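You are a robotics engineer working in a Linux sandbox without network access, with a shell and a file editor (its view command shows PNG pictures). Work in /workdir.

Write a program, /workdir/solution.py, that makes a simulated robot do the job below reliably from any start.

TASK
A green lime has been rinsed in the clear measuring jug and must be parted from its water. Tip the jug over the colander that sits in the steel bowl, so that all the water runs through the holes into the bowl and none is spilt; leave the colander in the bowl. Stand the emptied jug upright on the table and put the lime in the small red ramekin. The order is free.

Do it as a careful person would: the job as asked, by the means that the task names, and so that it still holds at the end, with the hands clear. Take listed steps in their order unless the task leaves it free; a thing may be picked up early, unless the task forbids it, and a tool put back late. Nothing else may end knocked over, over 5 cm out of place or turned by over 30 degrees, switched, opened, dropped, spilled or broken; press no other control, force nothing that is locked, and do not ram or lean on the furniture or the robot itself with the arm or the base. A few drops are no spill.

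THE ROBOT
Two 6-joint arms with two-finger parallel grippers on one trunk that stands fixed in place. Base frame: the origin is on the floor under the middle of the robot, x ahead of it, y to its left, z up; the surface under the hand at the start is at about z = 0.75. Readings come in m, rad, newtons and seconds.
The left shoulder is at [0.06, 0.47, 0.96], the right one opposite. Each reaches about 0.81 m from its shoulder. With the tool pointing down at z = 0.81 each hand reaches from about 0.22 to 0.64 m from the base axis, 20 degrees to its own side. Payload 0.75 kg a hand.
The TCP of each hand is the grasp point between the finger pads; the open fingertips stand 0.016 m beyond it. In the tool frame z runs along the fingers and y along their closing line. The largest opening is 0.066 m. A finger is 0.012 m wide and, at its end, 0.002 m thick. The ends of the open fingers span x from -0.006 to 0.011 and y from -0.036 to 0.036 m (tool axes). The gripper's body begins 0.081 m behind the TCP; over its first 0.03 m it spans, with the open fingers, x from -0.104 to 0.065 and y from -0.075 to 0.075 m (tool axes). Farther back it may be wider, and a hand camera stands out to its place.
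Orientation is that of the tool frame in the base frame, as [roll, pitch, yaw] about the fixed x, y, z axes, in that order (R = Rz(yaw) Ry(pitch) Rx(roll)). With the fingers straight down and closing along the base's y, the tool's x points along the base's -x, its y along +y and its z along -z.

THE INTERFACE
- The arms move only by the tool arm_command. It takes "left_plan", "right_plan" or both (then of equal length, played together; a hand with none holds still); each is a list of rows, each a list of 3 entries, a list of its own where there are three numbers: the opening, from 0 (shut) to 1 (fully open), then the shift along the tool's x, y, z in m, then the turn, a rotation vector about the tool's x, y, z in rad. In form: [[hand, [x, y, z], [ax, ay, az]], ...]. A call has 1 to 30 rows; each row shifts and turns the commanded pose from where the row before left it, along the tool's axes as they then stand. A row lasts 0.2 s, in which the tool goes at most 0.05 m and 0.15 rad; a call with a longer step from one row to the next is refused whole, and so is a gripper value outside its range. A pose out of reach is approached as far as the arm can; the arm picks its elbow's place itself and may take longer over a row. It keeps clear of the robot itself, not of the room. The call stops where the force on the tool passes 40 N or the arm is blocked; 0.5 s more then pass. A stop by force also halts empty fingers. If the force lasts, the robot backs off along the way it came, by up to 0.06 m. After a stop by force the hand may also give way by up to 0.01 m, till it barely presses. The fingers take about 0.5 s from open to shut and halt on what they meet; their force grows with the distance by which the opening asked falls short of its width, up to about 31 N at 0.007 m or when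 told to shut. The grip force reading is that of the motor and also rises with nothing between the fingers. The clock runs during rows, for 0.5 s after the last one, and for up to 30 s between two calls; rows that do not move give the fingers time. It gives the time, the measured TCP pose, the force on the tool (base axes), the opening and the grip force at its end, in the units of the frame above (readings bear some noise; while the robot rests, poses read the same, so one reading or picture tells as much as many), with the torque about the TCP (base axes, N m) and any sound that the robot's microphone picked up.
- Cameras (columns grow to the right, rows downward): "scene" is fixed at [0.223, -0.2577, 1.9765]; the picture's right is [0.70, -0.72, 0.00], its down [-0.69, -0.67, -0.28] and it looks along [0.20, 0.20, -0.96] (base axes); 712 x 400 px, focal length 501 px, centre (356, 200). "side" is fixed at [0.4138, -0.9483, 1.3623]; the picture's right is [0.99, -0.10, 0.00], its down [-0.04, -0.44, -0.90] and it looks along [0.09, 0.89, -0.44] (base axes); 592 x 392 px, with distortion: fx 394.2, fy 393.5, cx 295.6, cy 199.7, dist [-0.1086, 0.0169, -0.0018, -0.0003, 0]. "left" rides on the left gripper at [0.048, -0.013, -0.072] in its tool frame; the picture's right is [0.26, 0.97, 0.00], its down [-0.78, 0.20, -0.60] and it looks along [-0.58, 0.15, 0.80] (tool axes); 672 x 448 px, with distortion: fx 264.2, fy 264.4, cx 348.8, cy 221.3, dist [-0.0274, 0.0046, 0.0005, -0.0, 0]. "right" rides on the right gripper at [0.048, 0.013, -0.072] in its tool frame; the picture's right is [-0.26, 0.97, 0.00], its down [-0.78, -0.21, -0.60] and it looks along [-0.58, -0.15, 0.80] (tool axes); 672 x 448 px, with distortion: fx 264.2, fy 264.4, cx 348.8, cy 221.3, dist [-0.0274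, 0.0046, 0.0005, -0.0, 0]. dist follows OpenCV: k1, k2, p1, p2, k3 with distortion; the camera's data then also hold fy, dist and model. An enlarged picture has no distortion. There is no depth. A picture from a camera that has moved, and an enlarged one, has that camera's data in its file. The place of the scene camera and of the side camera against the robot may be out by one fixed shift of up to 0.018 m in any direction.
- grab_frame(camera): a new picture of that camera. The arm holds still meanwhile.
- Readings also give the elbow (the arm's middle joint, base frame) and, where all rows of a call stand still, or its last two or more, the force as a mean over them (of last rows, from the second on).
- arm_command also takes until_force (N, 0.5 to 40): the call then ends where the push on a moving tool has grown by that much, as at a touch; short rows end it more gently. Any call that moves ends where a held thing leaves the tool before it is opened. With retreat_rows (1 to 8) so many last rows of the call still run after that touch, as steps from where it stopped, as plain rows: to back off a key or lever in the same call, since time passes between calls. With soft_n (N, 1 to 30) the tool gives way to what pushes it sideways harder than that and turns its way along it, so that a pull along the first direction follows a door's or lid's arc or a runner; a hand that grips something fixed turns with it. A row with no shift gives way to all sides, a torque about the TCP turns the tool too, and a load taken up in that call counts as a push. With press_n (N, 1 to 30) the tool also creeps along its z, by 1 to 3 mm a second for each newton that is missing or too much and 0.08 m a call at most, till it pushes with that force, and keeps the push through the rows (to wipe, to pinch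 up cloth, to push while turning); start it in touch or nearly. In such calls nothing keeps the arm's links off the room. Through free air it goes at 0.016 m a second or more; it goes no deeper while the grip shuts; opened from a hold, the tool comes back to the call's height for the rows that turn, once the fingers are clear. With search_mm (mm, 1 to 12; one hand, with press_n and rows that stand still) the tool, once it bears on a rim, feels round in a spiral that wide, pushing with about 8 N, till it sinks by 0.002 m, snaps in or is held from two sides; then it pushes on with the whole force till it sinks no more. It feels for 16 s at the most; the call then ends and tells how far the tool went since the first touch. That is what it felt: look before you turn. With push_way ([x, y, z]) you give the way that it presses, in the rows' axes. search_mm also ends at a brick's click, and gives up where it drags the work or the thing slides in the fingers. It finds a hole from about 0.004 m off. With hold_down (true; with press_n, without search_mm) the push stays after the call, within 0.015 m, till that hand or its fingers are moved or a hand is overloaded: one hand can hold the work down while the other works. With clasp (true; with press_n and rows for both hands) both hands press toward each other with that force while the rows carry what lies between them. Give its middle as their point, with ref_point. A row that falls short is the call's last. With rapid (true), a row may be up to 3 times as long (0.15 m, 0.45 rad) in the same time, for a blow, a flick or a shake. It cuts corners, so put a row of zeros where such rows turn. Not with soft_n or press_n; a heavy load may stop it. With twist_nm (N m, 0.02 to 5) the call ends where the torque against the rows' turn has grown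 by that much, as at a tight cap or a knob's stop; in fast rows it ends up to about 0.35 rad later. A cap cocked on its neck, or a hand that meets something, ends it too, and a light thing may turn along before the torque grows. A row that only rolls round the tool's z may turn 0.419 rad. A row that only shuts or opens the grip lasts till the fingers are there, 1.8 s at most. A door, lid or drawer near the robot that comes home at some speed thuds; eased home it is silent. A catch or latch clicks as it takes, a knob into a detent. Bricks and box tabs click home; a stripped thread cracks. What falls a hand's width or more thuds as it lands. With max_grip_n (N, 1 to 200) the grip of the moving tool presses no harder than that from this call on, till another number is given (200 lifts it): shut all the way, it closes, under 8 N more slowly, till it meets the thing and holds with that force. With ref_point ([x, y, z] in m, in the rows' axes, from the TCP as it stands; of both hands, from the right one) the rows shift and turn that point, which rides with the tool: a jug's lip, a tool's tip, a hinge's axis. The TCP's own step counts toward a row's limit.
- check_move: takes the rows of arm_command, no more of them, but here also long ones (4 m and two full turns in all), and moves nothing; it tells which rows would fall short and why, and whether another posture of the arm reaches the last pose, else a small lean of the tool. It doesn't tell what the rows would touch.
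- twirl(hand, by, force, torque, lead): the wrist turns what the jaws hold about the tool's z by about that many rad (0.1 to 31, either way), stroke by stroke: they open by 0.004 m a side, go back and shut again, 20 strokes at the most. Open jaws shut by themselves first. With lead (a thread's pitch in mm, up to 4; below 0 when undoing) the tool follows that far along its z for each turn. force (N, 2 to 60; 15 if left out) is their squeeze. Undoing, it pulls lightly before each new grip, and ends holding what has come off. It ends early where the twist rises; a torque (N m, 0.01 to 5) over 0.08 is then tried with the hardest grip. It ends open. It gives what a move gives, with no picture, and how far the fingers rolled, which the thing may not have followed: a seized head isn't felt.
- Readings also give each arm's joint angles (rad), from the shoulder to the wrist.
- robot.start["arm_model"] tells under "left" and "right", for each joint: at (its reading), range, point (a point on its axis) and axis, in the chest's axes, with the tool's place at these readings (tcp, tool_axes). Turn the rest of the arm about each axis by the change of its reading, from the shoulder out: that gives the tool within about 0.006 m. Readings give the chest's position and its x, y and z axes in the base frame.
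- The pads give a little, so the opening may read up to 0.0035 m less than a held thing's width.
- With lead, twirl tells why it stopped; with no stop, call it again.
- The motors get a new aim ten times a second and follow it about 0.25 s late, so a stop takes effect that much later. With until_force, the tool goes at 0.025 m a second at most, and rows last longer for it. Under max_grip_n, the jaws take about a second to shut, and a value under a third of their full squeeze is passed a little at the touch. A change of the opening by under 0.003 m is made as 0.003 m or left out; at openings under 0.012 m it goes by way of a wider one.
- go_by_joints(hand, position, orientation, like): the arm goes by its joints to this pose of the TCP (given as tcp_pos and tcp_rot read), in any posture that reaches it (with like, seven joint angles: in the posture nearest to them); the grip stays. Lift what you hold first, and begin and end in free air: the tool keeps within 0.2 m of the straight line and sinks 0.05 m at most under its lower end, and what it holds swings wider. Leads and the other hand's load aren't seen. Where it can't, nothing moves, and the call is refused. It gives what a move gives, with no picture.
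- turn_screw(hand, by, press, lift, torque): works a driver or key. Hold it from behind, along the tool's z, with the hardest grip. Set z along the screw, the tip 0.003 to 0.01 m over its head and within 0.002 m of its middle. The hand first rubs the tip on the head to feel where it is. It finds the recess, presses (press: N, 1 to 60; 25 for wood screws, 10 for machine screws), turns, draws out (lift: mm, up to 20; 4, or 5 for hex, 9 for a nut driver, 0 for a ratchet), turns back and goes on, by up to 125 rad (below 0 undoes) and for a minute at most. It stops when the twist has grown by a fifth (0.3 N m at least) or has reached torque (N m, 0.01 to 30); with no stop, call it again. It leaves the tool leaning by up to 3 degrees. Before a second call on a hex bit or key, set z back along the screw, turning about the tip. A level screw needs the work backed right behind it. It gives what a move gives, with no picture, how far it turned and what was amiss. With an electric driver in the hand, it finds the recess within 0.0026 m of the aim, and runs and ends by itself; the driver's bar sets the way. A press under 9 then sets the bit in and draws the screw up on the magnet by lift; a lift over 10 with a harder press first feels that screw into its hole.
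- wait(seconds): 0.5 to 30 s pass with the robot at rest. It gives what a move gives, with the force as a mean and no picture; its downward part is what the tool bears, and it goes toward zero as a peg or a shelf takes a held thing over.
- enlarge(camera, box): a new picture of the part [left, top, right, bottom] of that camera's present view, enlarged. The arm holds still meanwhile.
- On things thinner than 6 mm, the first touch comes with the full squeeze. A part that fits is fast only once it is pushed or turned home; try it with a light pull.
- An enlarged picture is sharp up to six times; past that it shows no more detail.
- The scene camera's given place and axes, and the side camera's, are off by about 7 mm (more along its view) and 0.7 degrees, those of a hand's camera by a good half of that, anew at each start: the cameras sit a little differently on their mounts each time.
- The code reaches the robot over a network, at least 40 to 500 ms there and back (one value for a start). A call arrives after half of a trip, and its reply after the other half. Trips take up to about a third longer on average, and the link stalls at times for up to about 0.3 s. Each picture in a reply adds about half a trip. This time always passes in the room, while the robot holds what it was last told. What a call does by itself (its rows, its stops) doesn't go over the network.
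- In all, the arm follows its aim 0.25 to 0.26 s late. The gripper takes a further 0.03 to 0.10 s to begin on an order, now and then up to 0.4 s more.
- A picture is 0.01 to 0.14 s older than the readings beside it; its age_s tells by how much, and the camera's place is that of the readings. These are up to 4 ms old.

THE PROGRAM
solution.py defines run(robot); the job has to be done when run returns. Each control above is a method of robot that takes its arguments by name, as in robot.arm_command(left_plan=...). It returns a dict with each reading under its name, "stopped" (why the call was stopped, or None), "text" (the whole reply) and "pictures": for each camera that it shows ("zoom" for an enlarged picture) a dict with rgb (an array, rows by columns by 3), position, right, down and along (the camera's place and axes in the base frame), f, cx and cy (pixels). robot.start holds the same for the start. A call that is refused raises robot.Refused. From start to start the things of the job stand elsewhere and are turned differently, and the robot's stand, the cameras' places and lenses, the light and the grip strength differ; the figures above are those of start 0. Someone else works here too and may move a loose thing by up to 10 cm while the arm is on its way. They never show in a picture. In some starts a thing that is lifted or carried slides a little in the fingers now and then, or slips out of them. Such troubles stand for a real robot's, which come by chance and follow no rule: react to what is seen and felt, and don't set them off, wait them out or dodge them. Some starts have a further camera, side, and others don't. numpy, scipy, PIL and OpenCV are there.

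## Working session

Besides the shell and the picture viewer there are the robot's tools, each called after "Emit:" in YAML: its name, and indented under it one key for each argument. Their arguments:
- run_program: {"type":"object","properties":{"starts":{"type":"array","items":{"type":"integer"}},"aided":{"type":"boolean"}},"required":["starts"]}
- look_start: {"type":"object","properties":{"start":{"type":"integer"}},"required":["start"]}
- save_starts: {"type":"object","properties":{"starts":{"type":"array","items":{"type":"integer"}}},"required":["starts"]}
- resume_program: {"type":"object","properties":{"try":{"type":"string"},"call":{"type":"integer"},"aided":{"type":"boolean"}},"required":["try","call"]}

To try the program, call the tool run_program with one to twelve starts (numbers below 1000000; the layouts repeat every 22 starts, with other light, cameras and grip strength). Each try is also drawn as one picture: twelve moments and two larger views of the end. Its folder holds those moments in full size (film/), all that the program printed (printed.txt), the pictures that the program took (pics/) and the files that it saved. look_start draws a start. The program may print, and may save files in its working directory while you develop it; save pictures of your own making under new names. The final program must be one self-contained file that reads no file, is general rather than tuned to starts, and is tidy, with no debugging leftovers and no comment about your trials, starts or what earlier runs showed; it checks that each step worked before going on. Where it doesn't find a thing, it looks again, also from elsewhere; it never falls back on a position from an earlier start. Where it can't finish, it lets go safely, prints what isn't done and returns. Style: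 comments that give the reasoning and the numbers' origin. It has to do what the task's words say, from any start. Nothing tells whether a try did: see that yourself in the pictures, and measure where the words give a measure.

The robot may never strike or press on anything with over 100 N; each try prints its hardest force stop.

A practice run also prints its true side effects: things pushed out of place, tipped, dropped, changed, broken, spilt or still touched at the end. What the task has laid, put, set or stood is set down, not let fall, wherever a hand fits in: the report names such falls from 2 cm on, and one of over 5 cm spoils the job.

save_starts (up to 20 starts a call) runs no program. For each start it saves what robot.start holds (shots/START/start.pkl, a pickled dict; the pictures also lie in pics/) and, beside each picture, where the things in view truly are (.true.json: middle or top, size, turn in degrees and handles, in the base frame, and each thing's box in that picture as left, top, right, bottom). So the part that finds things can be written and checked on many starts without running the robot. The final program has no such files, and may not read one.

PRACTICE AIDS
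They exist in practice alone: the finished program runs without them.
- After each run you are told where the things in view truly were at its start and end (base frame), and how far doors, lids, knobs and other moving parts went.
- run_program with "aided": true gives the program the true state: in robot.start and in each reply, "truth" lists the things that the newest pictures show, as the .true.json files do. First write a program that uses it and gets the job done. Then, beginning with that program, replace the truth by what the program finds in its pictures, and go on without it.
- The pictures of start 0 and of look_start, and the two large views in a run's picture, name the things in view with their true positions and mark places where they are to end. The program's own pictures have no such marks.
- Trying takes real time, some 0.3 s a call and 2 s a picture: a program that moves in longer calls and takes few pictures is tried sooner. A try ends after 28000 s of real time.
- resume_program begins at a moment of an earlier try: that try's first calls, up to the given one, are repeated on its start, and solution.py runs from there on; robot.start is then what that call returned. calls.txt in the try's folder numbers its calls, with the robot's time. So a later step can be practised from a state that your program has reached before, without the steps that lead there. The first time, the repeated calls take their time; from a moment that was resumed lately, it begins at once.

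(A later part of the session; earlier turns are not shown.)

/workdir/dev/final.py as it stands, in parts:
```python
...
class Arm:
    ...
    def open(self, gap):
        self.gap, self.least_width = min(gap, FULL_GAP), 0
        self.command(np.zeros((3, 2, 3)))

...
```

```bash
cd /workdir; cat dev/final.py | sed -n 420,1100p
```

```text
                         np.arctan2(M[..., 1, 0], -M[..., 2, 0]),
                         np.arccos(np.clip(M[..., 0, 0], -1, 1)),
                         np.arctan2(M[..., 0, 1], M[..., 0, 2])], -1)

    def pose_of(self, q):
        upper, fore = Rotation.from_euler("ZY", [[q[0], q[1]], [q[0], q[1] + q[2]]]).as_matrix()
        R = fore @ Rotation.from_euler("XYX", q[3:]).as_matrix() @ LEVEL
        elbow = self.shoulder + self.UPPER * upper[:, 0]
        return elbow + self.FORE * fore[:, 0] + self.HAND * R[:, 2], R

    def command(self, steps, **options):
        """Play rows of (shift, turn) and check that a held thing is still there."""
        rows = [[self.gap / FULL_GAP, shift.tolist(), twist.tolist()] for shift, twist in steps]
        self.parked = False
        try:
            self.reading = self.robot.arm_command(**{self.side + "_plan": rows}, **options)
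        except self.robot.Refused as why:
            raise Setback(f"a move was refused ({why})")
        for shift, twist in steps:
            self.sent = self.sent[0] + self.sent[1] @ shift, self.sent[1] @ rotation(twist)
        if self.reading["stopped"]:
            self.goal = self.sent = self.pose()
        if self.holding() and self.width() < self.least_width:
            self.goal, self.least_width = self.pose(), 0
            raise Setback(f"the {self.side} hand lost what it held")
        return not self.reading["stopped"]

    def send(self, poses):
        """Command the poses, leading each by the friction's lag and the sag. False if stopped."""
        before, sent, steps = self.joints(*self.goal), self.sent, []
        for pose in poses:
            q = self.joints(*pose)
            change, before = (q - before)[1:3], q
            moves = abs(change) > 0.002
            if moves.any():  # a resting joint goes with the other, or their frictions would fight
                self.sense[1:3] = np.sign(np.where(moves, change, change[::-1]))
            p, R = self.pose_of(q + self.sense * self.LAG)
            p, R = p + self.sag[:3], rotation(self.sag[3:]) @ R
            for p, R in between(sent, (self.pulled_in(p, R, 0.603), R), 0.048, 0.145):
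                steps.append(((p - sent[0]) @ sent[1], rotation_vector(sent[1].T @ R)))
                sent = p, R
        return all(self.command(steps[k:k + 30]) for k in range(0, len(steps), 30))

    def follow(self, way, step=0.03, turn=0.12, learn=True):
        """Go through the poses, by this step and turn a row; learn the sag from the last one."""
        poses = [self.goal]
        for pose in way:
            poses += between(poses[-1], pose, step, turn)
        poses = poses[1:] + poses[-1:]  # a row at rest lets the arm catch up
        # In a nearly straight arm, friction alone can read as 40 N. So it takes three stops at
        # one place, or very many, to prove an obstacle.
        stops = []
        while not self.send(poses):
            stops.append(self.goal[0])
            if len(stops) > 8 or len(stops) > 2 and length(stops[-1] - stops[-3]) < 0.015:
                raise Setback(f"the {self.side} arm is blocked")
            poses = poses[min(nearest(poses, self.goal) + 1, len(poses) - 1):]
        self.goal = poses[-1]
        if learn:
            most = np.repeat([0.025, 0.08], 3)  # more than this is contact, not sag
            self.sag = np.clip(self.sag + 0.8 * self.error(), -most, most)

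    def go(self, p, R, **pace):
        self.follow([(p, R)], **pace)

    def swing(self, p, R, step=0.045):
        """Go by the joints, which keeps the wrist from flipping on a long way."""
        knots = [self.joints(*self.goal), self.joints(p, R)]
        a, b = knots
        if a[2] < 1 and b[2] > a[2] + 0.02 and b[1] < a[1]:
            # Drawing a nearly straight arm in turns shoulder and elbow against each other, and
            # their frictions add up to a force stop. So the shoulder lifts first.
            bent = a + (b - a) * min(1, (1.05 - a[2]) / (b[2] - a[2]))
            lifted = (a + bent) / 2
            lifted[1:3] = bent[1] - 0.03, a[2]
            knots = [a, lifted, bent, b]
        way = []
        for a, b in zip(knots, knots[1:]):
            count = int(np.abs(b - a).max() / 0.1) + 1
            way += [self.pose_of(q) for q in np.linspace(a, b, count + 1)[1:]]
        self.follow(way, step=step, turn=0.14)

    def above(self, p, R, height):
        """A position on the way up from a pose, square to the closing line and within reach."""
        up = Z - R[..., 1] * R[..., 2, 1, None]
        return self.pulled_in(p + height * up / up[..., 2:], R, self.REACH)

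    def rise(self):
        p, R = self.goal
        if p[2] < FREE_HEIGHT - 0.001:
            heights = np.linspace(0, FREE_HEIGHT - p[2], 7)[1:]
            self.follow([(self.above(p, R, height), R) for height in heights])

    def park(self):
        """Wait beside the work, where the arm hides nothing from the overhead camera."""
        if not self.parked:
            self.rise()
            if not self.holding():
                self.gap = FULL_GAP
            self.swing(np.array([0.29, self.sign * 0.52, 1.12]), aim(self.sign * 0.2, np.pi / 2))
            self.parked = True

    def open(self, gap):
        self.gap, self.least_width = min(gap, FULL_GAP), 0
        self.command(np.zeros((3, 2, 3)))

    def close(self, least_width, **options):
        self.gap = 0
        self.command(np.zeros((4, 2, 3)), **options)
        if self.width() < least_width:
            raise Setback(f"the {self.side} hand closed on nothing")
        self.least_width = least_width

    def calibrate(self, view):
        """The camera sits some millimetres off its given place; the open fingers show how far."""
        error, score = view.placed(self.mount, self.mount_axes).fit(
            finger_outline, np.zeros(3), [0.012] * 3, 0.002, 0.0005)
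        if score > self.mount_score:
            self.mount_error, self.mount_score = error, score

    def look(self):
        """A new picture from the hand's camera, without the fingers and what they hold."""
        view = View(self.robot.grab_frame(camera=self.side)["pictures"][self.side])
        if self.width() > FULL_GAP - 0.002:
            self.calibrate(view)
        p, R = self.pose()
        view.eye = view.eye - R @ self.mount_error
        for side in (-1, 1):
            view.hide(p + finger_points(self.width(), side) @ R.T)
        if self.holding():
            view.hide(p + (0.005 * Z + LIME_RADII * circle(12)) @ R.T)
        return view

    def in_tool_frame(self, view):
        return view.placed(self.mount - self.mount_error, self.mount_axes)

    def viewpoint(self, target, R, distance, up, across=0.1):
        """The pose that shows the target at this distance, up and across from the picture's
        middle (in focal lengths). Above the middle, the fingers don't hide it."""
        right, down, along = self.mount_axes
        ray = unit(along - up * down + self.sign * across * right)
        p = target - R @ (self.mount + distance * ray)
        p[2] = max(p[2], FREE_HEIGHT)
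        return self.pulled_in(p, R, self.REACH), R


# ---------------------------------------------------------------------------------- planning

class Pour:
    """A way to hold the jug and tip it over the colander.

    The jug is too wide for the fingers, so they pinch its wall: `around` from the handle, with
    the hand at `pitch` and the TCP at `depth` below the rim. That side stays on top and dry.
    The water runs out at `sweep` to the right of the line from the shoulder to the bowl. When it
    is out, the jug also rolls about its own axis, so that the lime passes beside the hand.
    """

    # Well past level, so that the last water and the lime come out.
    TILTS = np.radians([0, 15, 30, 45, 55, 62, 69, 76, 83, 90, 97, 105, 112, 120])
    OVER_BOWL = 3  # index of the tilt at which the jug arrives; a half-full one runs only at 55
    ROLL = np.radians(35)
    ROLLED = np.clip((TILTS - np.radians(83)) / np.radians(37), 0, 1)  # the wall is level at 86
    # How far the lip may be from the colander's middle, to spare the arm's reach. Once water
    # runs, that leaves half of the colander's radius for errors.
    LEEWAY = np.interp(TILTS, np.radians([30, 45, 55, 62, 76, 90]),
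                       [1, 0.12, 0.075, 0.06, 0.05, 0.045])
    # The wall's lowest line lies this far from the spout, away from the hand. Up to 33 degrees,
    # the spout still reaches lower than the rest of the rim.
    SKEW = np.radians(25)
    EASY_REACH = 0.57

    def __init__(self, arm, jug, yaw, bowl, depth, around, pitch, sweep):
        self.arm, self.jug, self.yaw, self.bowl = arm, jug, yaw, bowl
        self.depth, self.around, self.pitch, self.sweep = depth, around, pitch, sweep

    @classmethod
    def best(cls, arm, jug, yaw, bowl, depth):
        choices = lattice((40, 48, 56, 64), (50, 55, 60, 65), (80, 95, 110, 125))
        pour = min((cls(arm, jug, yaw, bowl, depth, *angles) for angles in np.radians(choices)),
                   key=cls.cost)
        if max(length(arm.wrist(*pose)) for pose in [pour.grasp()] + pour.way()) > 0.605:
            raise Setback("the jug or the bowl is out of reach")
        return pour

    def pinch(self):
        """The tool's pose in the jug's frame: origin in the rim's middle, x towards the spout."""
        R = aim(np.pi / 2 + self.around, self.pitch)
        return (JUG_RIM - 0.003) * R[:, 1] - self.depth * Z, R

    def grasp(self):
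        """The tool's pose when the jug stands at its place."""
        (p, R), standing = self.pinch(), rotation(self.yaw * Z)
        return self.jug + standing @ p, standing @ R

    def gate(self):
        """The room that the lime has in the end between the rim and the gripper's crossbar."""
        p, R = self.pinch()
        lowest = (JUG_RIM * rotation((self.SKEW + self.ROLL) * Z) @ X - p) @ R
        return length(lowest - np.clip(lowest, [-0.03, -0.075, -0.115], [0.03, 0.075, -0.081]))

    def path(self):
        """For each tilt: the tool's position and rotation, and the place of the lip that pours."""
        p, R = self.pinch()
        flow = heading(self.bowl - self.arm.shoulder) - self.sweep
        arrived = np.minimum(self.TILTS / self.TILTS[self.OVER_BOWL], 1)
        swivel = (flow - self.SKEW - self.yaw + np.pi) % (2 * np.pi) - np.pi
        skews = self.SKEW + self.ROLL * self.ROLLED
        jug = Rotation.from_euler("ZYZ", np.stack(
            [self.yaw + self.SKEW + arrived * swivel, self.TILTS, -skews], -1)).as_matrix()
        # The lip is the spout for the water, and more and more the wall's lowest line for the lime.
        spout, lowest = JUG_SPOUT * X, JUG_RIM * yawed(X, skews)[:, 0]
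        lip = spout + np.minimum(2 * self.ROLLED, 1)[:, None] * (lowest - spout)
        lip = (jug @ lip[..., None])[..., 0]

        # It goes to 2 cm short of the colander's middle, since water and lime run on a little.
        # Jug and hand stay 2.5 cm above the colander, for the sag and a slide.
        start = flat(self.jug + lip[0])
        end = flat(self.bowl) - 0.02 * rotation(flow * Z) @ X
        hull = np.vstack([JUG_RIM * circle(24), JUG_FOOT * circle(24) - JUG_HEIGHT * Z, spout,
                          lattice([-JUG_HANDLE], [0], [-0.015, -0.11]),
                          p + hand_points(self.arm.sign) @ R.T])
        height = COLANDER_TOP + 0.025 + lip[:, 2] - (jug[:, 2] @ hull.T).min(1)
        lips = start + np.outer(arrived, end - start) + np.outer(height, Z)

        to_tool, tool = jug @ p - lip, jug @ R
        off = flat(self.arm.pulled_in(lips + to_tool, tool, self.EASY_REACH) - to_tool - self.bowl)
        off *= np.minimum(1, self.LEEWAY / length(off))[:, None]
        lips = flat(self.bowl) + off + np.outer(height, Z)
        return lips + to_tool, tool, lips

    def way(self):
        return list(zip(*self.path()[:2]))

    def cost(self):
        """Roughly the metres of safety that this way gives up."""
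        p, R, lips = self.path()
        p, R = (np.concatenate([[first], rest]) for first, rest in zip(self.grasp(), (p, R)))
        q = self.arm.joints(p, R)
        wrist_trouble = (max(0.45 - q[:, 4].min(), 0) / 2  # a straight wrist has to flip
                         + max(q[:, 4].max() - 1.9, 0) + max(abs(q[:, [3, 5]]).max() - 2.7, 0))
        # The lime is 56 mm long, and the jug's weight bends the pinch by a centimetre at the gate.
        return (2 * max(length(self.arm.wrist(p, R)).max() - self.EASY_REACH, 0)
                + 0.4 * length(flat(lips - self.bowl))[self.OVER_BOWL + 2:].mean()
                + 0.5 * lips[-4, 2]  # the lime's fall, just past level
                + 0.2 * wrist_trouble + 2 * max(0.072 - self.gate(), 0)
                + 0.04 * np.cos(self.pitch))  # slanting pads fit the curved wall badly

    def measure_depth(self):
        """Update the depth from where the milky wall ends on the dark inner finger."""
        up = self.pinch()[1][2]
        angles = np.radians(np.arange(14, 36, 2))  # the stretch of rim in front of that finger
        rim = JUG_RIM * (np.outer(np.sin(angles), np.cross(up, Y))
                         + np.outer(np.cos(angles) - 0.98, Y))
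        depths = np.arange(-0.014, 0.05, 0.001)
        scores = self.arm.in_tool_frame(self.arm.look()).scores(
            lambda places, eye: [(places[:, None] + rim, -up, "dark", 0.3)],
            np.outer(depths, up), 0.001)
        if scores.max() > 0.3:
            self.depth = depths[np.argmax(scores)]


def plan_reach(arm, target, held, gap, obstacles, preference, near=None):
    """The pose that brings the tool's point `held` to the target with the most room to spare.

    The hand is nearly as wide as the colander and the arm is short, so all leans and rolls are
    tried. preference gives a further cost for each rotation; near keeps within 0.3 rad of one.
    """
    towards = heading(target - arm.shoulder)
    leans = np.vstack([np.zeros(3)] + [lean * circle(16) @ rotation(towards * Z).T
                                       for lean in np.radians(np.arange(7, 43, 7))])
    upright = [aim(towards + roll, np.pi / 2) for roll in np.radians(np.arange(-165, 166, 15))]
    R = (rotation(leans)[:, None] @ np.array(upright)).reshape(-1, 3, 3)
    p = target - R @ held
    q, stretch = arm.joints(p, R), length(arm.wrist(p, R))
    # Within the joints' ranges by a margin, and away from the straight wrist.
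    possible = ((stretch < arm.REACH) & (q[:, 1] < -0.18) & (abs(q[:, 3]) < 2)
                & (q[:, 4] > 0.35) & (q[:, 4] < 2) & (abs(q[:, 5]) < 2.85))
    if near is not None:
        possible &= length(rotation_vector(R @ near.T)) < 0.3
    if not possible.any():
        raise Setback(f"the {arm.side} hand cannot reach there")
    p, R, q, stretch = p[possible], R[possible], q[possible], stretch[possible]

    def room(points):
        """The least clearance of these points of the tool on the way down, for each pose."""
        points = np.hstack([arm.above(p, R, height)[:, None] + points @ R.transpose(0, 2, 1)
< truncated lines 287-288 >
...rance(points, *obstacle) for obstacle in obstacles], (0, 2))

    body, body_room = room(hand_points(arm.sign))
    finger_room = room(np.vstack([finger_points(gap, side) for side in (-1, 1)]))[1]
    # The body also stays above small things on the table and off the robot's own platform.
    platform = np.hypot(np.maximum(body[..., 0] - 0.18, 0), np.maximum(body[..., 2] - 0.84, 0))
    body_room = np.minimum(body_room, np.minimum(body[..., 2] - 0.82, platform).min(1))
    cost = (np.maximum(0.02 - body_room, 0) + 2 * np.maximum(0.006 - body_room, 0)
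            + 1.5 * np.maximum(0.005 - finger_room, 0) + 0.2 * np.maximum(stretch - 0.56, 0)
            + 0.001 * abs(q[:, 5]) + preference(R))
    return p[np.argmin(cost)], R[np.argmin(cost)]


def lean(R):
    return np.arccos(np.clip(-R[:, 2, 2], -1, 1))


# ----------------------------------------------------------------------------------- the job

class Job:
    def __init__(self, robot):
        self.robot = robot
        self.left, self.right = Arm(robot, "left"), Arm(robot, "right")
        self.pour = None  # how the jug is held
        self.tipped = False
        self.keep_off = []  # where the jug stands, for the search for the lime
        self.pick = None  # the pose in which the lime was taken
        self.bowl = None  # its place as the left hand saw it

    def attempt(self, step):
        """Repeat a step, each time with a fresh look, till it sees that its work is done."""
        for _ in range(ROUNDS):
            try:
                self.clear()
                if step():
                    return True
            except Setback as why:
                print(f"Setback: {why}.")
        return False

    def clear(self):
        """Stand the jug down if it is held, and take both hands out of the way."""
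        if self.right.holding():
            self.stand_jug()
        self.left.park()
        self.right.park()

    def let_go(self):
        """True if the hands are empty; else lay the lime back where it came from."""
        arm = self.left
        if not arm.holding():
            return True
        p, R = self.pick
        arm.swing(arm.above(p, R, FREE_HEIGHT - p[2]), R)
        arm.follow([(arm.above(p, R, height), R) for height in (0.08, 0.05, 0.025, 0.005)])
        arm.open(FULL_GAP)
        return False

    # Finding things

    def zoom(self, view, place, radius):
        """An enlarged part of the overhead camera's view, around a place."""
        size = np.array(view.visible.shape[::-1])
        half = size / size[1] * radius * view.focal / ((place - view.eye) @ view.axes[2])
        middle = np.clip(view.pixels(place), 0, size)
        box = np.r_[np.maximum(middle - half, 0), np.minimum(middle + half, size)].astype(int)
        return View(self.robot.enlarge(camera="scene", box=box.tolist())["pictures"]["zoom"])

    def overhead(self):
        return View(self.robot.grab_frame(camera="scene")["pictures"]["scene"])

    def spot(self, thing, avoid, arm=None):
        """Search all that the arms can reach, from overhead or from a hand where it is."""
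        view, avoid = arm.look() if arm else self.overhead(), list(avoid)
        for _ in range(3):
            guess = view.fit(thing.outline, [0.5, 0, thing.height], [0.35, 0.55, 0],
                             thing.step, 0.004, avoid)[0]
            # A hand's camera is close already, but reads degrees off, and so the height too.
            close = view if arm else self.zoom(view, guess, thing.radius)
            place, score = close.fit(thing.outline, guess, [0.024, 0.024, 0.024 if arm else 0],
                                     0.006, 0.003)
            if score > thing.enough:
                return Sighting(place, close)
            avoid.append((guess, 0.06))
        return None

    def find(self, thing, avoid=()):
        """Look from overhead, then from each hand, held high at two places."""
        found = self.spot(thing, avoid)
        for arm in (self.right, self.left):
            for y in (0.35, 0.1):
                if found is None:
                    arm.swing(np.array([0.25, arm.sign * y, 1.12]), aim(0, np.pi / 2))
                    found = self.spot(thing, avoid, arm)
            arm.park()
        if found is None:
            raise Setback(f"the {thing.name} is nowhere to be seen")
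        return found

    def survey(self):
        bowl = self.find(BOWL)
        return bowl, self.find(RAMEKIN, [(bowl.place, BOWL_RIM + 0.02)])

    @staticmethod
    def look_down(arm, place):
        """A view of a place and 15 cm around it, from as steeply above as the arm easily gets."""
        for pitch in np.radians([90, 80, 70, 60, 50]):
            pose = arm.viewpoint(flat(place) + 0.84 * Z, aim(heading(place - arm.shoulder), pitch),
                                 0.28, 0.2)
            if length(arm.wrist(*pose)) < 0.56:
                break
        arm.swing(*pose)
        return arm.look()

    # The jug

    def drain(self):
        """True if the jug has been tipped, stands upright and the lime is out; else tip it."""
        bowl, ramekin = self.survey()
        jug = self.find(EMPTY_JUG if self.tipped else FULL_JUG,
                        [(bowl.place, BOWL_RIM + 0.03), (ramekin.place, 0.09)])
        self.keep_off = [(jug.place, JUG_HANDLE)]
        if self.tipped and (self.lime_in_colander(bowl) or self.spot(LIME, self.keep_off)):
            return True
        self.plan_pour(jug.place, bowl.place)
        self.take_jug()
        self.tip_jug(bowl.place)
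        self.stand_jug()
        return False

    def plan_pour(self, jug, bowl):
        """The overhead camera may be 4 cm off, so the hand takes its own look at both things."""
        arm = self.right
        aim_at = measure(self.look_down(arm, bowl), "bowl", bowl_outline, bowl, [0.06, 0.06, 0.008],
                         0.008, 0.002, 0.25)
        jug = jug + flat(aim_at - bowl)
        jug, yaw = measure_jug(self.look_down(arm, jug), jug, 0, np.pi)
        # A deep pinch has more to spare if the jug slides; a shallow one gives a lime that has
        # stayed behind more room to pass.
        self.pour = Pour.best(arm, jug, yaw, aim_at, 0.02 if self.tipped else 0.03)

    def take_jug(self):
        arm, pour = self.right, self.pour
        p, R = pour.grasp()
        # The last place that shows the whole rim. Only from steeply above is it told from the foot.
        steep = aim(heading(R[:, 2]), np.radians(78))
        arm.swing(arm.pulled_in(p - 0.11 * steep[:, 2], steep, arm.REACH), steep)
        pour.jug, pour.yaw = measure_jug(arm.look(), pour.jug, pour.yaw, 0.15)
        # The rim's seen height and its known one each meet the fingers within about 5 mm.
        pour.jug[2] = (pour.jug[2] + JUG_TOP) / 2
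        p, R = pour.grasp()
        arm.go(p - 0.09 * R[:, 2], R)
        arm.go(p - 0.06 * R[:, 2], R)
        arm.go(p, R, step=0.02, learn=False)
        if length(arm.error()[:3]) > 0.012:
            raise Setback("a finger met the jug's rim")
        arm.close(0.001)  # the wall reads 2 mm or more
        # A jug that has begun to slide can only be saved by standing it down at once.
        for pose in between((p, R), pour.way()[0], 0.02, 0.1):
            arm.go(*pose, step=0.01)
            self.check_hold()

    def check_hold(self):
        """The pads reach 16 mm past the TCP, so a hold 12 mm deep can still take a slide."""
        self.pour.measure_depth()
        if self.pour.depth < 0.012:
            raise Setback("the jug has slid too far down the fingers")

    def tip_jug(self, bowl_seen):
        arm, pour = self.right, self.pour
        way = pour.way()
        arm.follow(way[:pour.OVER_BOWL + 1], step=0.025, turn=0.08)
        self.check_hold()
        # Last chance before water runs. The arm leaves enough of the bowl in view from overhead.
        bowl, score = self.zoom(self.overhead(), bowl_seen, 0.25).fit(
            bowl_outline, bowl_seen, [0.12, 0.12, 0], 0.006, 0.0015)
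        if score > BOWL.enough and length(bowl - bowl_seen) > 0.015:
            raise Setback("the bowl has been moved")
        # At 12 degrees a second the colander drains as fast as it is filled. The break at 83
        # degrees is there to correct the sag before the lime rolls.
        way = pour.way()
        arm.follow(way[pour.OVER_BOWL + 1:9], step=0.02, turn=0.045)
        arm.follow(way[9:], step=0.02, turn=0.04)
        self.robot.wait(seconds=2)  # for the last drops
        self.tipped = True

    def stand_jug(self):
        """Bring the jug back from wherever it is and let go of it on the table."""
        arm, pour = self.right, self.pour
        way = pour.way()
        reached = nearest(way, arm.pose())
        if reached > 0:
            arm.follow(way[2:reached][::-1], turn=0.1)
            arm.swing(*way[0], step=0.035)
            pour.measure_depth()
        p, R = pour.grasp()
        for height in (0.045, 0.03):
            if arm.goal[0][2] > p[2] + height:
                arm.go(p + height * Z, R, step=0.025)
        # Friction hides the jug's weight in the force reading. But in small steps the free arm
        # keeps within 2 mm of its goal, so a lag of 5 mm means that the table bears the jug.
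        for height in np.arange(arm.goal[0][2] - p[2] - 0.006, -0.04, -0.006):
            arm.go(p + height * Z, R, learn=False)
            if arm.error()[2] < -0.005:
                break
        arm.goal = arm.pose()[0], R
        arm.open(0.025)  # the jug settles on its foot while the fingers still guard it
        arm.open(FULL_GAP)
        arm.rise()

    # The lime

    def serve(self):
        """True if the lime lies in the ramekin; else put it there."""
        bowl, ramekin = self.survey()
        if not self.left.holding():
            if lime_near(ramekin.view, ramekin.place, LIME_ON_TABLE + 0.004, 0.025):
                return True
            self.take_lime(bowl, ramekin)
        self.place_lime(bowl.place, ramekin.place)
        return False

    @staticmethod
    def lime_in_colander(bowl):
        return lime_near(bowl.view, bowl.place, LIME_IN_COLANDER, 0.08)

    def take_lime(self, bowl, ramekin):
        arm, held = self.left, 0.005 * Z  # the pads' middle lies a little beyond the TCP
        lime, view = self.lime_in_colander(bowl) or self.find(LIME, self.keep_off)
        yaw = view.fit(lime_outline, [*lime, 0], [0.004, 0.004, 0, 1.5], 0.002, 0.001,
                       lever=0.008)[0][3]
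        others = [(bowl.place - flat(lime), BOWL_SECTION),
                  (ramekin.place - flat(lime), RAMEKIN_SECTION)]
        height = lime[2]

        def across_the_lime(R):
            """Its long axis nearly fills the open fingers."""
            along = R[:, :, 1] @ rotation(yaw * Z) @ X
            span = 2 * np.hypot(LIME_RADII[1], 0.018 * along)
            return 2 * (span - 2 * LIME_RADII[1]) + 0.01 * lean(R)

        def plan(near=None):
            """The other things keep their places around the lime, wherever the hand sees it."""
            obstacles = [(place + lime - height * Z, section) for place, section in others]
            return plan_reach(arm, lime, held, FULL_GAP, obstacles, across_the_lime, near)

        def look_closely(guess):
            """Its mirror image in the steel can make it seem larger, and so 2 cm nearer. The pull
            towards the guess, which has the known height, prevents that."""
            return measure(arm.look(), "lime", lime_outline, [*guess, yaw],
                           [0.024, 0.024, 0.018, 0], 0.003, 0.001, 0.18, pull=0.03)[:3]

        lime = from_afar = measure(self.look_down(arm, lime), "lime", lime_outline, lime,
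                                   [0.12, 0.12, 0], 0.005, 0.0025, 0.25)
        p, R = plan()
        arm.swing(arm.above(p, R, 0.14), R)
        arm.go(arm.above(p, R, 0.07), R)
        lime = look_closely(from_afar)
        p, R = plan(near=R)
        arm.go(arm.above(p, R, 0.045), R)
        lime = look_closely((lime + from_afar) / 2)
        p = lime - R @ held
        arm.go(arm.above(p, R, 0.025), R)
        arm.go(p, R, step=0.015, learn=False)
        self.pick, self.bowl = (p, R), others[0][0] + lime - height * Z
        arm.close(0.035, max_grip_n=15)  # it reads 41 mm or more; 15 N hold it without a bruise
        arm.rise()

    def place_lime(self, bowl_seen, ramekin):
        arm = self.left
        gap = arm.width() + 0.006  # the pads give by up to 3.5 mm; the rest frees the lime

        def sink(held):
            """How far below the rim the lime's middle goes. The wedge-shaped fingers must have room
            to open, with 3 mm to spare; from there, the lime has 7 to 16 mm left to the bottom."""
            tips = (RAMEKIN_INSIDE - gap / 2 - 0.002) / 0.45 - 0.003
            return np.clip(tips - (0.016 - held[2]), -0.001, 0.008) * Z

        def plan(held, bowl, near=None):
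            return plan_reach(arm, ramekin - sink(held), held, gap, [(bowl, BOWL_SECTION)],
                              lambda R: 0.04 * lean(R), near)

        R = plan(0.005 * Z, bowl_seen)[1]
        arm.swing(*arm.viewpoint(ramekin, R, 0.24, 0.4, across=-0.5))  # beside the held lime
        view = arm.look()
        ramekin = measure(view, "ramekin", ramekin_outline, ramekin, [0.12, 0.12, 0],
                          0.004, 0.002, 0.25)
        ramekin = measure(view, "ramekin", ramekin_outline, ramekin, [0.016, 0.016, 0.02],
                          0.002, 0.001, 0.3)
        held, score = arm.in_tool_frame(view).fit(
            lime_outline, [0, 0, 0.005, 0], [0.012, 0, 0.012, 1.5], 0.003, 0.001, lever=0.008,
            pull=0.03)
        held = held[:3] if score > 0.3 else 0.005 * Z
        p, R = plan(held, self.bowl, near=R)
        for height in (0.11, 0.05):
            arm.go(arm.above(p, R, height), R)
            ramekin = measure(arm.look(), "ramekin", ramekin_outline, ramekin, [0.02, 0.02, 0.012],
                              0.002, 0.001, 0.3)
            p = ramekin - sink(held) - R @ held
        arm.go(arm.above(p, R, 0.025), R)
        arm.go(p, R, step=0.015, learn=False)
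        # The fingers open on as they rise. Where the rim stops them, they give way before the next
        # step: wedged in it, they would lift the ramekin.
        for height, wider in ((0.008, 0), (0.016, 0.005), (0.024, 0.01)):
            arm.open(gap + wider)
            if arm.width() < arm.gap - 0.001:
                arm.open(arm.width() - 0.003)
            arm.go(arm.above(p, R, height), R, learn=False)
        arm.rise()


def run(robot):
    job = Job(robot)
    steps = {"emptying the jug over the colander and standing it upright": job.drain,
             "putting the lime in the ramekin": job.serve,
             "taking the hands clear": job.let_go}
    undone = [name for name, step in steps.items() if not job.attempt(step)]
    print("Not done: " + "; ".join(undone) + "." if undone else "Done.")
```

```bash
cd /workdir; cat dev/final.py dev/devtail.py > solution.py; cat dev/devtail.py; python -c "import ast;ast.parse(open('solution.py').read())"
```

```text
# ======== development logger (not part of the final program) ========
import builtins as _b, pickle as _pk, sys as _sys, time as _time
np.set_printoptions(precision=4,suppress=True,linewidth=220)
def _log(*a):
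    with open('log.txt','a') as f: _b.print(*a,file=f)
def print(*a): _b.print(*a); _log('PRINT',*a)
_T={}; _N=[0]
_init=View.__init__
def _vinit(self,picture):
    _init(self,picture); rgb=picture['rgb']
    if picture.get('dist') is not None:
        rgb=cv2.undistort(rgb,np.array([[picture['f'],0,picture['cx']],[0,picture['fy'],picture['cy']],[0,0,1.]]),np.array(picture['dist'],float))
    self.im=rgb[:,:,::-1].copy(); self.png=cv2.imencode('.jpg',self.im,[cv2.IMWRITE_JPEG_QUALITY,98,cv2.IMWRITE_JPEG_SAMPLING_FACTOR,cv2.IMWRITE_JPEG_SAMPLING_FACTOR_444])[1]; self.no=_N[0]; _N[0]+=1; self.who=[]
View.__init__=_vinit
_fit=View.fit
_NAMES={'bowl_outline':'steel mixing bowl','ramekin_outline':'ramekin','lime_outline':'lime','jug_outline':'measuring jug','rim_outline':'measuring jug','full_jug_outline':'measuring jug'}
def _callers():
    f=_sys._getframe(2); out=[]
    while f and len(out)<2:
        if f.f_code.co_name not in('measure','go','swing','rise','_follow','<lambda>'): out.append(f.f_code.co_name)
        f=f.f_back
    return '<'.join(out)
def _vfit(self,outline,guess,reach,*a,**k):
    t=_time.process_time(); place,score=_fit(self,outline,guess,reach,*a,**k); n=outline.__name__; err=''
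    T=_T.get(_NAMES.get(n))
    if T and abs(place[2])>0.3:
        c=np.array(T['centre'],float)
        if 'jug' in n or 'rim' in n: c=c-0.015*rotation(np.radians(T['yaw'])*Z)@X+0.073*Z
        if 'bowl' in n: c[2]=BOWL_TOP
        if 'ramekin' in n: c[2]+=0.023
        err='err %s'%np.round(1000*(place[:3]-c))
    _log(f'  FIT v{self.no} {_callers()} {n} {place} score {score:.2f} {err} {_time.process_time()-t:.1f}s')
    P=np.hstack([p[0] for p in outline(place[None],self.eye)])[0]
    for u in self.pixels(P): cv2.circle(self.im,(int(u[0]*16),int(u[1]*16)),20,(255,0,255) if score>0.2 else (255,255,0),-1,cv2.LINE_AA,4)
    cv2.imwrite(f'v{self.no:02d}.jpg',self.im)
    with open('fits.pkl','ab') as f: _pk.dump(dict(no=self.no,who=_callers(),outline=n,guess=np.array(guess,float),reach=reach,a=a,k=k,place=place,score=score,eye=self.eye,axes=self.axes,focal=self.focal,middle=self.middle,visible=cv2.imencode('.png',(self.visible*255).astype(np.uint8))[1],png=self.png,truth=dict(_T)),f)
    return place,score
View.fit=_vfit
_fol=Arm.follow
def _follow(self,way,*a,**k):
    _fol(self,way,*a,**k); r=self.reading; h=self.side; e=self.error()
    _log(f"t={r['t']} {h[0]} {_callers()} p={self.pose()[0]} e={np.round(e[:3]*1000,1)} {np.round(np.degrees(e[3:]),1)} sag={np.round(self.sag[:3]*1000)} D={length(self.wrist(*self.goal)):.3f} F={length(np.array(r[h+'_ft_force'])):.0f} w={self.width()}")
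Arm.follow=_follow
_md=Pour.measure_depth
def _mdepth(self):
    d=self.depth; _md(self); T=_T.get('measuring jug'); td=T['centre'][2]+0.073-self.arm.pose()[0][2] if T else 0
    _log(f'  DEPTH v{_N[0]-1} {d:.3f} -> {self.depth:.3f} true {td:.3f} score {_S[0]:.2f} gate {self.gate():.3f}',np.degrees([self.around,self.pitch,self.sweep]))
    cv2.imwrite(f'v{_N[0]-1:02d}.jpg',_S[1])
_S=[0,None]; _sc=View.scores
def _scores(self,*a):
    r=_sc(self,*a); _S[:]=r.max(),self.im; return r
View.scores=_scores
Pour.measure_depth=_mdepth
_pr=plan_reach
def plan_reach(arm,target,held,gap,obstacles,preference,near=None):
    p,R=_pr(arm,target,held,gap,obstacles,preference,near)
    room=lambda P:min(clearance(arm.above(p,R,h)+P@R.T,*o).min() for o in obstacles for h in(0,0.025,0.05,0.08,0.11))
    _log('  PLAN body %.3f fingers %.3f D %.3f lean %.0f roll %.0f pref %.3f'%(room(hand_points(arm.sign)),room(np.vstack([finger_points(gap,s) for s in(-1,1)])),length(arm.wrist(p,R)),np.degrees(lean(R[None])[0]),np.degrees(arm.joints(p,R)[5]),preference(R[None])[0]))
    return p,R
class _Robot:
    def __init__(s,r): s.r=r; s.start=r.start; s.Refused=r.Refused; _T.update({t['name']:t for t in r.start.get('truth',[])})
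    def __getattr__(s,n):
        def call(**k):
            r=getattr(s.r,n)(**k)
            if r.get('truth'):
                _T.update({t['name']:t for t in r['truth']})
                _log('  TRUE',{t['name'][:7]:(t['centre'],t['yaw'],t['tilt']) for t in r['truth'] if t['name'] in('lime','measuring jug','colander','ramekin')})
            if r.get('stopped'): _log('  STOPPED',r['stopped'])
            if r.get('heard'): _log('  HEARD',r['heard'])
            if n=='arm_command':
                for h in('left','right'):
                    rows=k.get(h+'_plan')
                    if rows and not np.any([x[1] for x in rows]): _log('  GRIP',h,round(rows[0][0]*0.066,4),r[h+'_grip_width'],r[h+'_grip_force'])
            return r
        return call
_run=run
def run(robot): _run(_Robot(robot))
```

Emit:
run_program:
  starts: [42,21,25,33,34,20,0,44,45,46,47,48]
  aided: true

```text
start 42: the program ran to its end; ended at 152 s after 100 calls; force stops 0; side effects: none; picture: runs/021_start42/film.png
truly, at the start (base frame, m): measuring jug middle [0.43, -0.32, 0.822], turned 90.0 degrees; steel mixing bowl middle [0.47, -0.055, 0.812], turned 90.0 degrees; lime middle [0.43, -0.335, 0.777], turned 90.0 degrees; ramekin middle [0.357, 0.206, 0.773], turned -143.0 degrees; colander middle [0.47, -0.055, 0.824], turned 90.0 degrees
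truly, at the end (base frame, m): measuring jug middle [0.442, -0.314, 0.822], turned 94.0 degrees; steel mixing bowl middle [0.469, -0.054, 0.812], turned 90.0 degrees; side table top top [0.57, 0.03, 0.75], turned 90.0 degrees; lime middle [0.359, 0.198, 0.78], turned 140.0 degrees; ramekin middle [0.353, 0.205, 0.773], turned -141.0 degrees
Done.

start 21: the program ran to its end; ended at 129 s after 98 calls; force stops 0; side effects: none; picture: runs/021_start21/film.png
truly, at the start (base frame, m): measuring jug middle [0.377, -0.335, 0.822], turned 90.0 degrees; steel mixing bowl middle [0.417, -0.07, 0.812], turned 90.0 degrees; side table top top [0.62, -0.07, 0.75], turned 90.0 degrees; lime middle [0.377, -0.35, 0.777], turned 90.0 degrees; ramekin middle [0.361, 0.332, 0.773], turned -146.0 degrees; colander middle [0.417, -0.07, 0.824], turned 90.0 degrees
truly, at the end (base frame, m): measuring jug middle [0.391, -0.328, 0.822], turned 84.0 degrees; steel mixing bowl middle [0.418, -0.069, 0.812], turned 88.0 degrees; side table top top [0.62, -0.07, 0.75], turned 90.0 degrees; lime middle [0.353, 0.334, 0.781], turned 178.0 degrees; ramekin middle [0.363, 0.336, 0.773], turned -146.0 degrees
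Done.

start 25: the program ran to its end; ended at 366 s after 212 calls; force stops 0; side effects: none; picture: runs/021_start25/film.png
truly, at the start (base frame, m): measuring jug middle [0.38, -0.327, 0.822], turned 90.0 degrees; steel mixing bowl middle [0.42, -0.062, 0.812], turned 90.0 degrees; side table top top [0.52, 0.03, 0.75], turned 90.0 degrees; lime middle [0.38, -0.342, 0.777], turned 90.0 degrees; ramekin middle [0.345, 0.181, 0.773], turned -146.0 degrees; colander middle [0.42, -0.062, 0.824], turned 90.0 degrees
truly, at the end (base frame, m): measuring jug middle [0.391, -0.333, 0.822], turned 88.0 degrees; steel mixing bowl middle [0.42, -0.063, 0.812], turned 90.0 degrees; side table top top [0.52, 0.03, 0.75], turned 90.0 degrees; lime middle [0.237, 0.336, 0.771], turned -114.0 degrees; ramekin middle [0.345, 0.181, 0.773], turned -146.0 degrees
Setback: the left hand lost what it held.
Setback: the left hand closed on nothing.
Setback: the left hand closed on nothing.
Setback: the left hand lost what it held.
Setback: the left hand closed on nothing.
Setback: the left hand lost what it held.
Setback: the left hand closed on nothing.
Setback: the left hand closed on nothing.
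Not done: putting the lime in the ramekin.

start 33: the program ran to its end; ended at 155 s after 100 calls; force stops 0; side effects: none; picture: runs/021_start33/film.png
truly, at the start (base frame, m): measuring jug middle [0.541, -0.185, 0.822], turned 90.0 degrees; steel mixing bowl middle [0.581, 0.08, 0.812], turned 90.0 degrees; side table top top [0.52, 0.08, 0.75], turned 90.0 degrees; lime middle [0.541, -0.2, 0.777], turned 90.0 degrees; ramekin middle [0.606, 0.326, 0.773], turned 147.0 degrees
truly, at the end (base frame, m): measuring jug middle [0.548, -0.199, 0.822], turned 76.0 degrees; steel mixing bowl middle [0.581, 0.08, 0.812], turned 90.0 degrees; side table top top [0.52, 0.08, 0.75], turned 90.0 degrees; lime middle [0.598, 0.327, 0.782], turned 1.0 degrees; ramekin middle [0.605, 0.328, 0.773], turned 148.0 degrees
Done.

start 34: the program ran to its end; ended at 148 s after 99 calls; force stops 0; side effects: none; picture: runs/021_start34/film.png
truly, at the start (base frame, m): measuring jug middle [0.38, -0.325, 0.822], turned 90.0 degrees; steel mixing bowl middle [0.42, -0.06, 0.812], turned 90.0 degrees; side table top top [0.52, -0.02, 0.75], turned 90.0 degrees; lime middle [0.38, -0.34, 0.777], turned 90.0 degrees; ramekin middle [0.388, 0.352, 0.773], turned 150.0 degrees; colander middle [0.42, -0.06, 0.824], turned 90.0 degrees
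truly, at the end (base frame, m): measuring jug middle [0.392, -0.322, 0.822], turned 89.0 degrees; steel mixing bowl middle [0.42, -0.06, 0.812], turned 90.0 degrees; side table top top [0.52, -0.02, 0.75], turned 90.0 degrees; lime middle [0.383, 0.356, 0.781], turned 138.0 degrees; ramekin middle [0.386, 0.351, 0.773], turned 152.0 degrees
Done.

start 20: the program ran to its end; ended at 145 s after 100 calls; force stops 0; side effects: none; picture: runs/021_start20/film.png
truly, at the start (base frame, m): measuring jug middle [0.43, -0.32, 0.822], turned 90.0 degrees; steel mixing bowl middle [0.47, -0.055, 0.812], turned 90.0 degrees; side table top top [0.57, 0.03, 0.75], turned 90.0 degrees; lime middle [0.43, -0.335, 0.777], turned 90.0 degrees; ramekin middle [0.357, 0.206, 0.773], turned -143.0 degrees; colander middle [0.47, -0.055, 0.824], turned 90.0 degrees
truly, at the end (base frame, m): measuring jug middle [0.447, -0.295, 0.822], turned 113.0 degrees; steel mixing bowl middle [0.47, -0.055, 0.812], turned 90.0 degrees; side table top top [0.57, 0.03, 0.75], turned 90.0 degrees; lime middle [0.364, 0.202, 0.78], turned -18.0 degrees; ramekin middle [0.355, 0.206, 0.773], turned -142.0 degrees
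Done.

start 0: the program ran to its end; ended at 139 s after 99 calls; force stops 0; side effects: none; picture: runs/021_start0/film.png
truly, at the start (base frame, m): measuring jug middle [0.38, -0.178, 0.822], turned 90.0 degrees; steel mixing bowl middle [0.42, 0.087, 0.812], turned 90.0 degrees; side table top top [0.52, 0.03, 0.75], turned 90.0 degrees; lime middle [0.38, -0.193, 0.777], turned 90.0 degrees; ramekin middle [0.467, 0.321, 0.773], turned -117.0 degrees; colander middle [0.42, 0.087, 0.824], turned 90.0 degrees
truly, at the end (base frame, m): measuring jug middle [0.383, -0.152, 0.822], turned 114.0 degrees; steel mixing bowl middle [0.42, 0.087, 0.812], turned 90.0 degrees; side table top top [0.52, 0.03, 0.75], turned 90.0 degrees; lime middle [0.462, 0.321, 0.779], turned 16.0 degrees; ramekin middle [0.467, 0.321, 0.773], turned -117.0 degrees
Done.

start 44: the program ran to its end; ended at 155 s after 99 calls; force stops 0; side effects: none; picture: runs/021_start44/film.png
truly, at the start (base frame, m): measuring jug middle [0.38, -0.178, 0.822], turned 90.0 degrees; steel mixing bowl middle [0.42, 0.087, 0.812], turned 90.0 degrees; side table top top [0.52, 0.03, 0.75], turned 90.0 degrees; lime middle [0.38, -0.193, 0.777], turned 90.0 degrees; ramekin middle [0.467, 0.321, 0.773], turned -117.0 degrees; colander middle [0.42, 0.087, 0.824], turned 90.0 degrees
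truly, at the end (base frame, m): measuring jug middle [0.384, -0.16, 0.822], turned 107.0 degrees; steel mixing bowl middle [0.42, 0.087, 0.812], turned 90.0 degrees; side table top top [0.52, 0.03, 0.75], turned 90.0 degrees; lime middle [0.457, 0.322, 0.78], turned -29.0 degrees; ramekin middle [0.467, 0.322, 0.773], turned -116.0 degrees
Done.

start 45: the program ran to its end; ended at 166 s after 99 calls; force stops 0; side effects: none; picture: runs/021_start45/film.png
truly, at the start (base frame, m): measuring jug middle [0.38, -0.183, 0.822], turned 90.0 degrees; steel mixing bowl middle [0.42, 0.082, 0.812], turned 90.0 degrees; side table top top [0.52, 0.03, 0.75], turned 90.0 degrees; lime middle [0.38, -0.198, 0.777], turned 90.0 degrees; ramekin middle [0.245, 0.368, 0.773], turned 94.0 degrees; colander middle [0.42, 0.082, 0.824], turned 90.0 degrees
truly, at the end (base frame, m): measuring jug middle [0.382, -0.183, 0.822], turned 96.0 degrees; steel mixing bowl middle [0.42, 0.081, 0.812], turned 90.0 degrees; side table top top [0.52, 0.03, 0.75], turned 90.0 degrees; lime middle [0.242, 0.373, 0.78], turned 143.0 degrees; ramekin middle [0.245, 0.368, 0.773], turned 94.0 degrees
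Done.

start 46: the program ran to its end; ended at 126 s after 100 calls; force stops 0; side effects: none; picture: runs/021_start46/film.png
truly, at the start (base frame, m): measuring jug middle [0.384, -0.235, 0.822], turned 90.0 degrees; steel mixing bowl middle [0.424, 0.03, 0.812], turned 90.0 degrees; side table top top [0.47, 0.03, 0.75], turned 90.0 degrees; lime middle [0.384, -0.25, 0.777], turned 90.0 degrees; ramekin middle [0.324, 0.422, 0.773], turned 104.0 degrees; colander middle [0.424, 0.03, 0.824], turned 90.0 degrees
truly, at the end (base frame, m): measuring jug middle [0.385, -0.232, 0.822], turned 89.0 degrees; steel mixing bowl middle [0.424, 0.03, 0.812], turned 90.0 degrees; side table top top [0.47, 0.03, 0.75], turned 90.0 degrees; lime middle [0.323, 0.424, 0.781], turned 11.0 degrees; ramekin middle [0.324, 0.422, 0.773], turned 104.0 degrees
Done.

start 47: the program ran to its end; ended at 132 s after 99 calls; force stops 0; side effects: none; picture: runs/021_start47/film.png
truly, at the start (base frame, m): measuring jug middle [0.38, -0.327, 0.822], turned 90.0 degrees; steel mixing bowl middle [0.42, -0.062, 0.812], turned 90.0 degrees; side table top top [0.52, 0.03, 0.75], turned 90.0 degrees; lime middle [0.38, -0.342, 0.777], turned 90.0 degrees; ramekin middle [0.345, 0.181, 0.773], turned -146.0 degrees; colander middle [0.42, -0.062, 0.824], turned 90.0 degrees
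truly, at the end (base frame, m): measuring jug middle [0.4, -0.34, 0.822], turned 68.0 degrees; steel mixing bowl middle [0.42, -0.062, 0.812], turned 90.0 degrees; side table top top [0.52, 0.03, 0.75], turned 90.0 degrees; lime middle [0.337, 0.18, 0.781], turned -43.0 degrees; ramekin middle [0.345, 0.18, 0.773], turned -147.0 degrees
Done.

start 48: the program ran to its end; ended at 149 s after 98 calls; force stops 0; side effects: none; picture: runs/021_start48/film.png
truly, at the start (base frame, m): measuring jug middle [0.38, -0.189, 0.822], turned 90.0 degrees; steel mixing bowl middle [0.42, 0.076, 0.812], turned 90.0 degrees; side table top top [0.52, -0.02, 0.75], turned 90.0 degrees; lime middle [0.38, -0.204, 0.777], turned 90.0 degrees; ramekin middle [0.428, 0.294, 0.773], turned 171.0 degrees; colander middle [0.42, 0.076, 0.824], turned 90.0 degrees
truly, at the end (base frame, m): measuring jug middle [0.388, -0.181, 0.822], turned 94.0 degrees; steel mixing bowl middle [0.42, 0.075, 0.812], turned 90.0 degrees; side table top top [0.52, -0.02, 0.75], turned 90.0 degrees; lime middle [0.427, 0.286, 0.781], turned 121.0 degrees; ramekin middle [0.426, 0.292, 0.773], turned 170.0 degrees
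Done.
```

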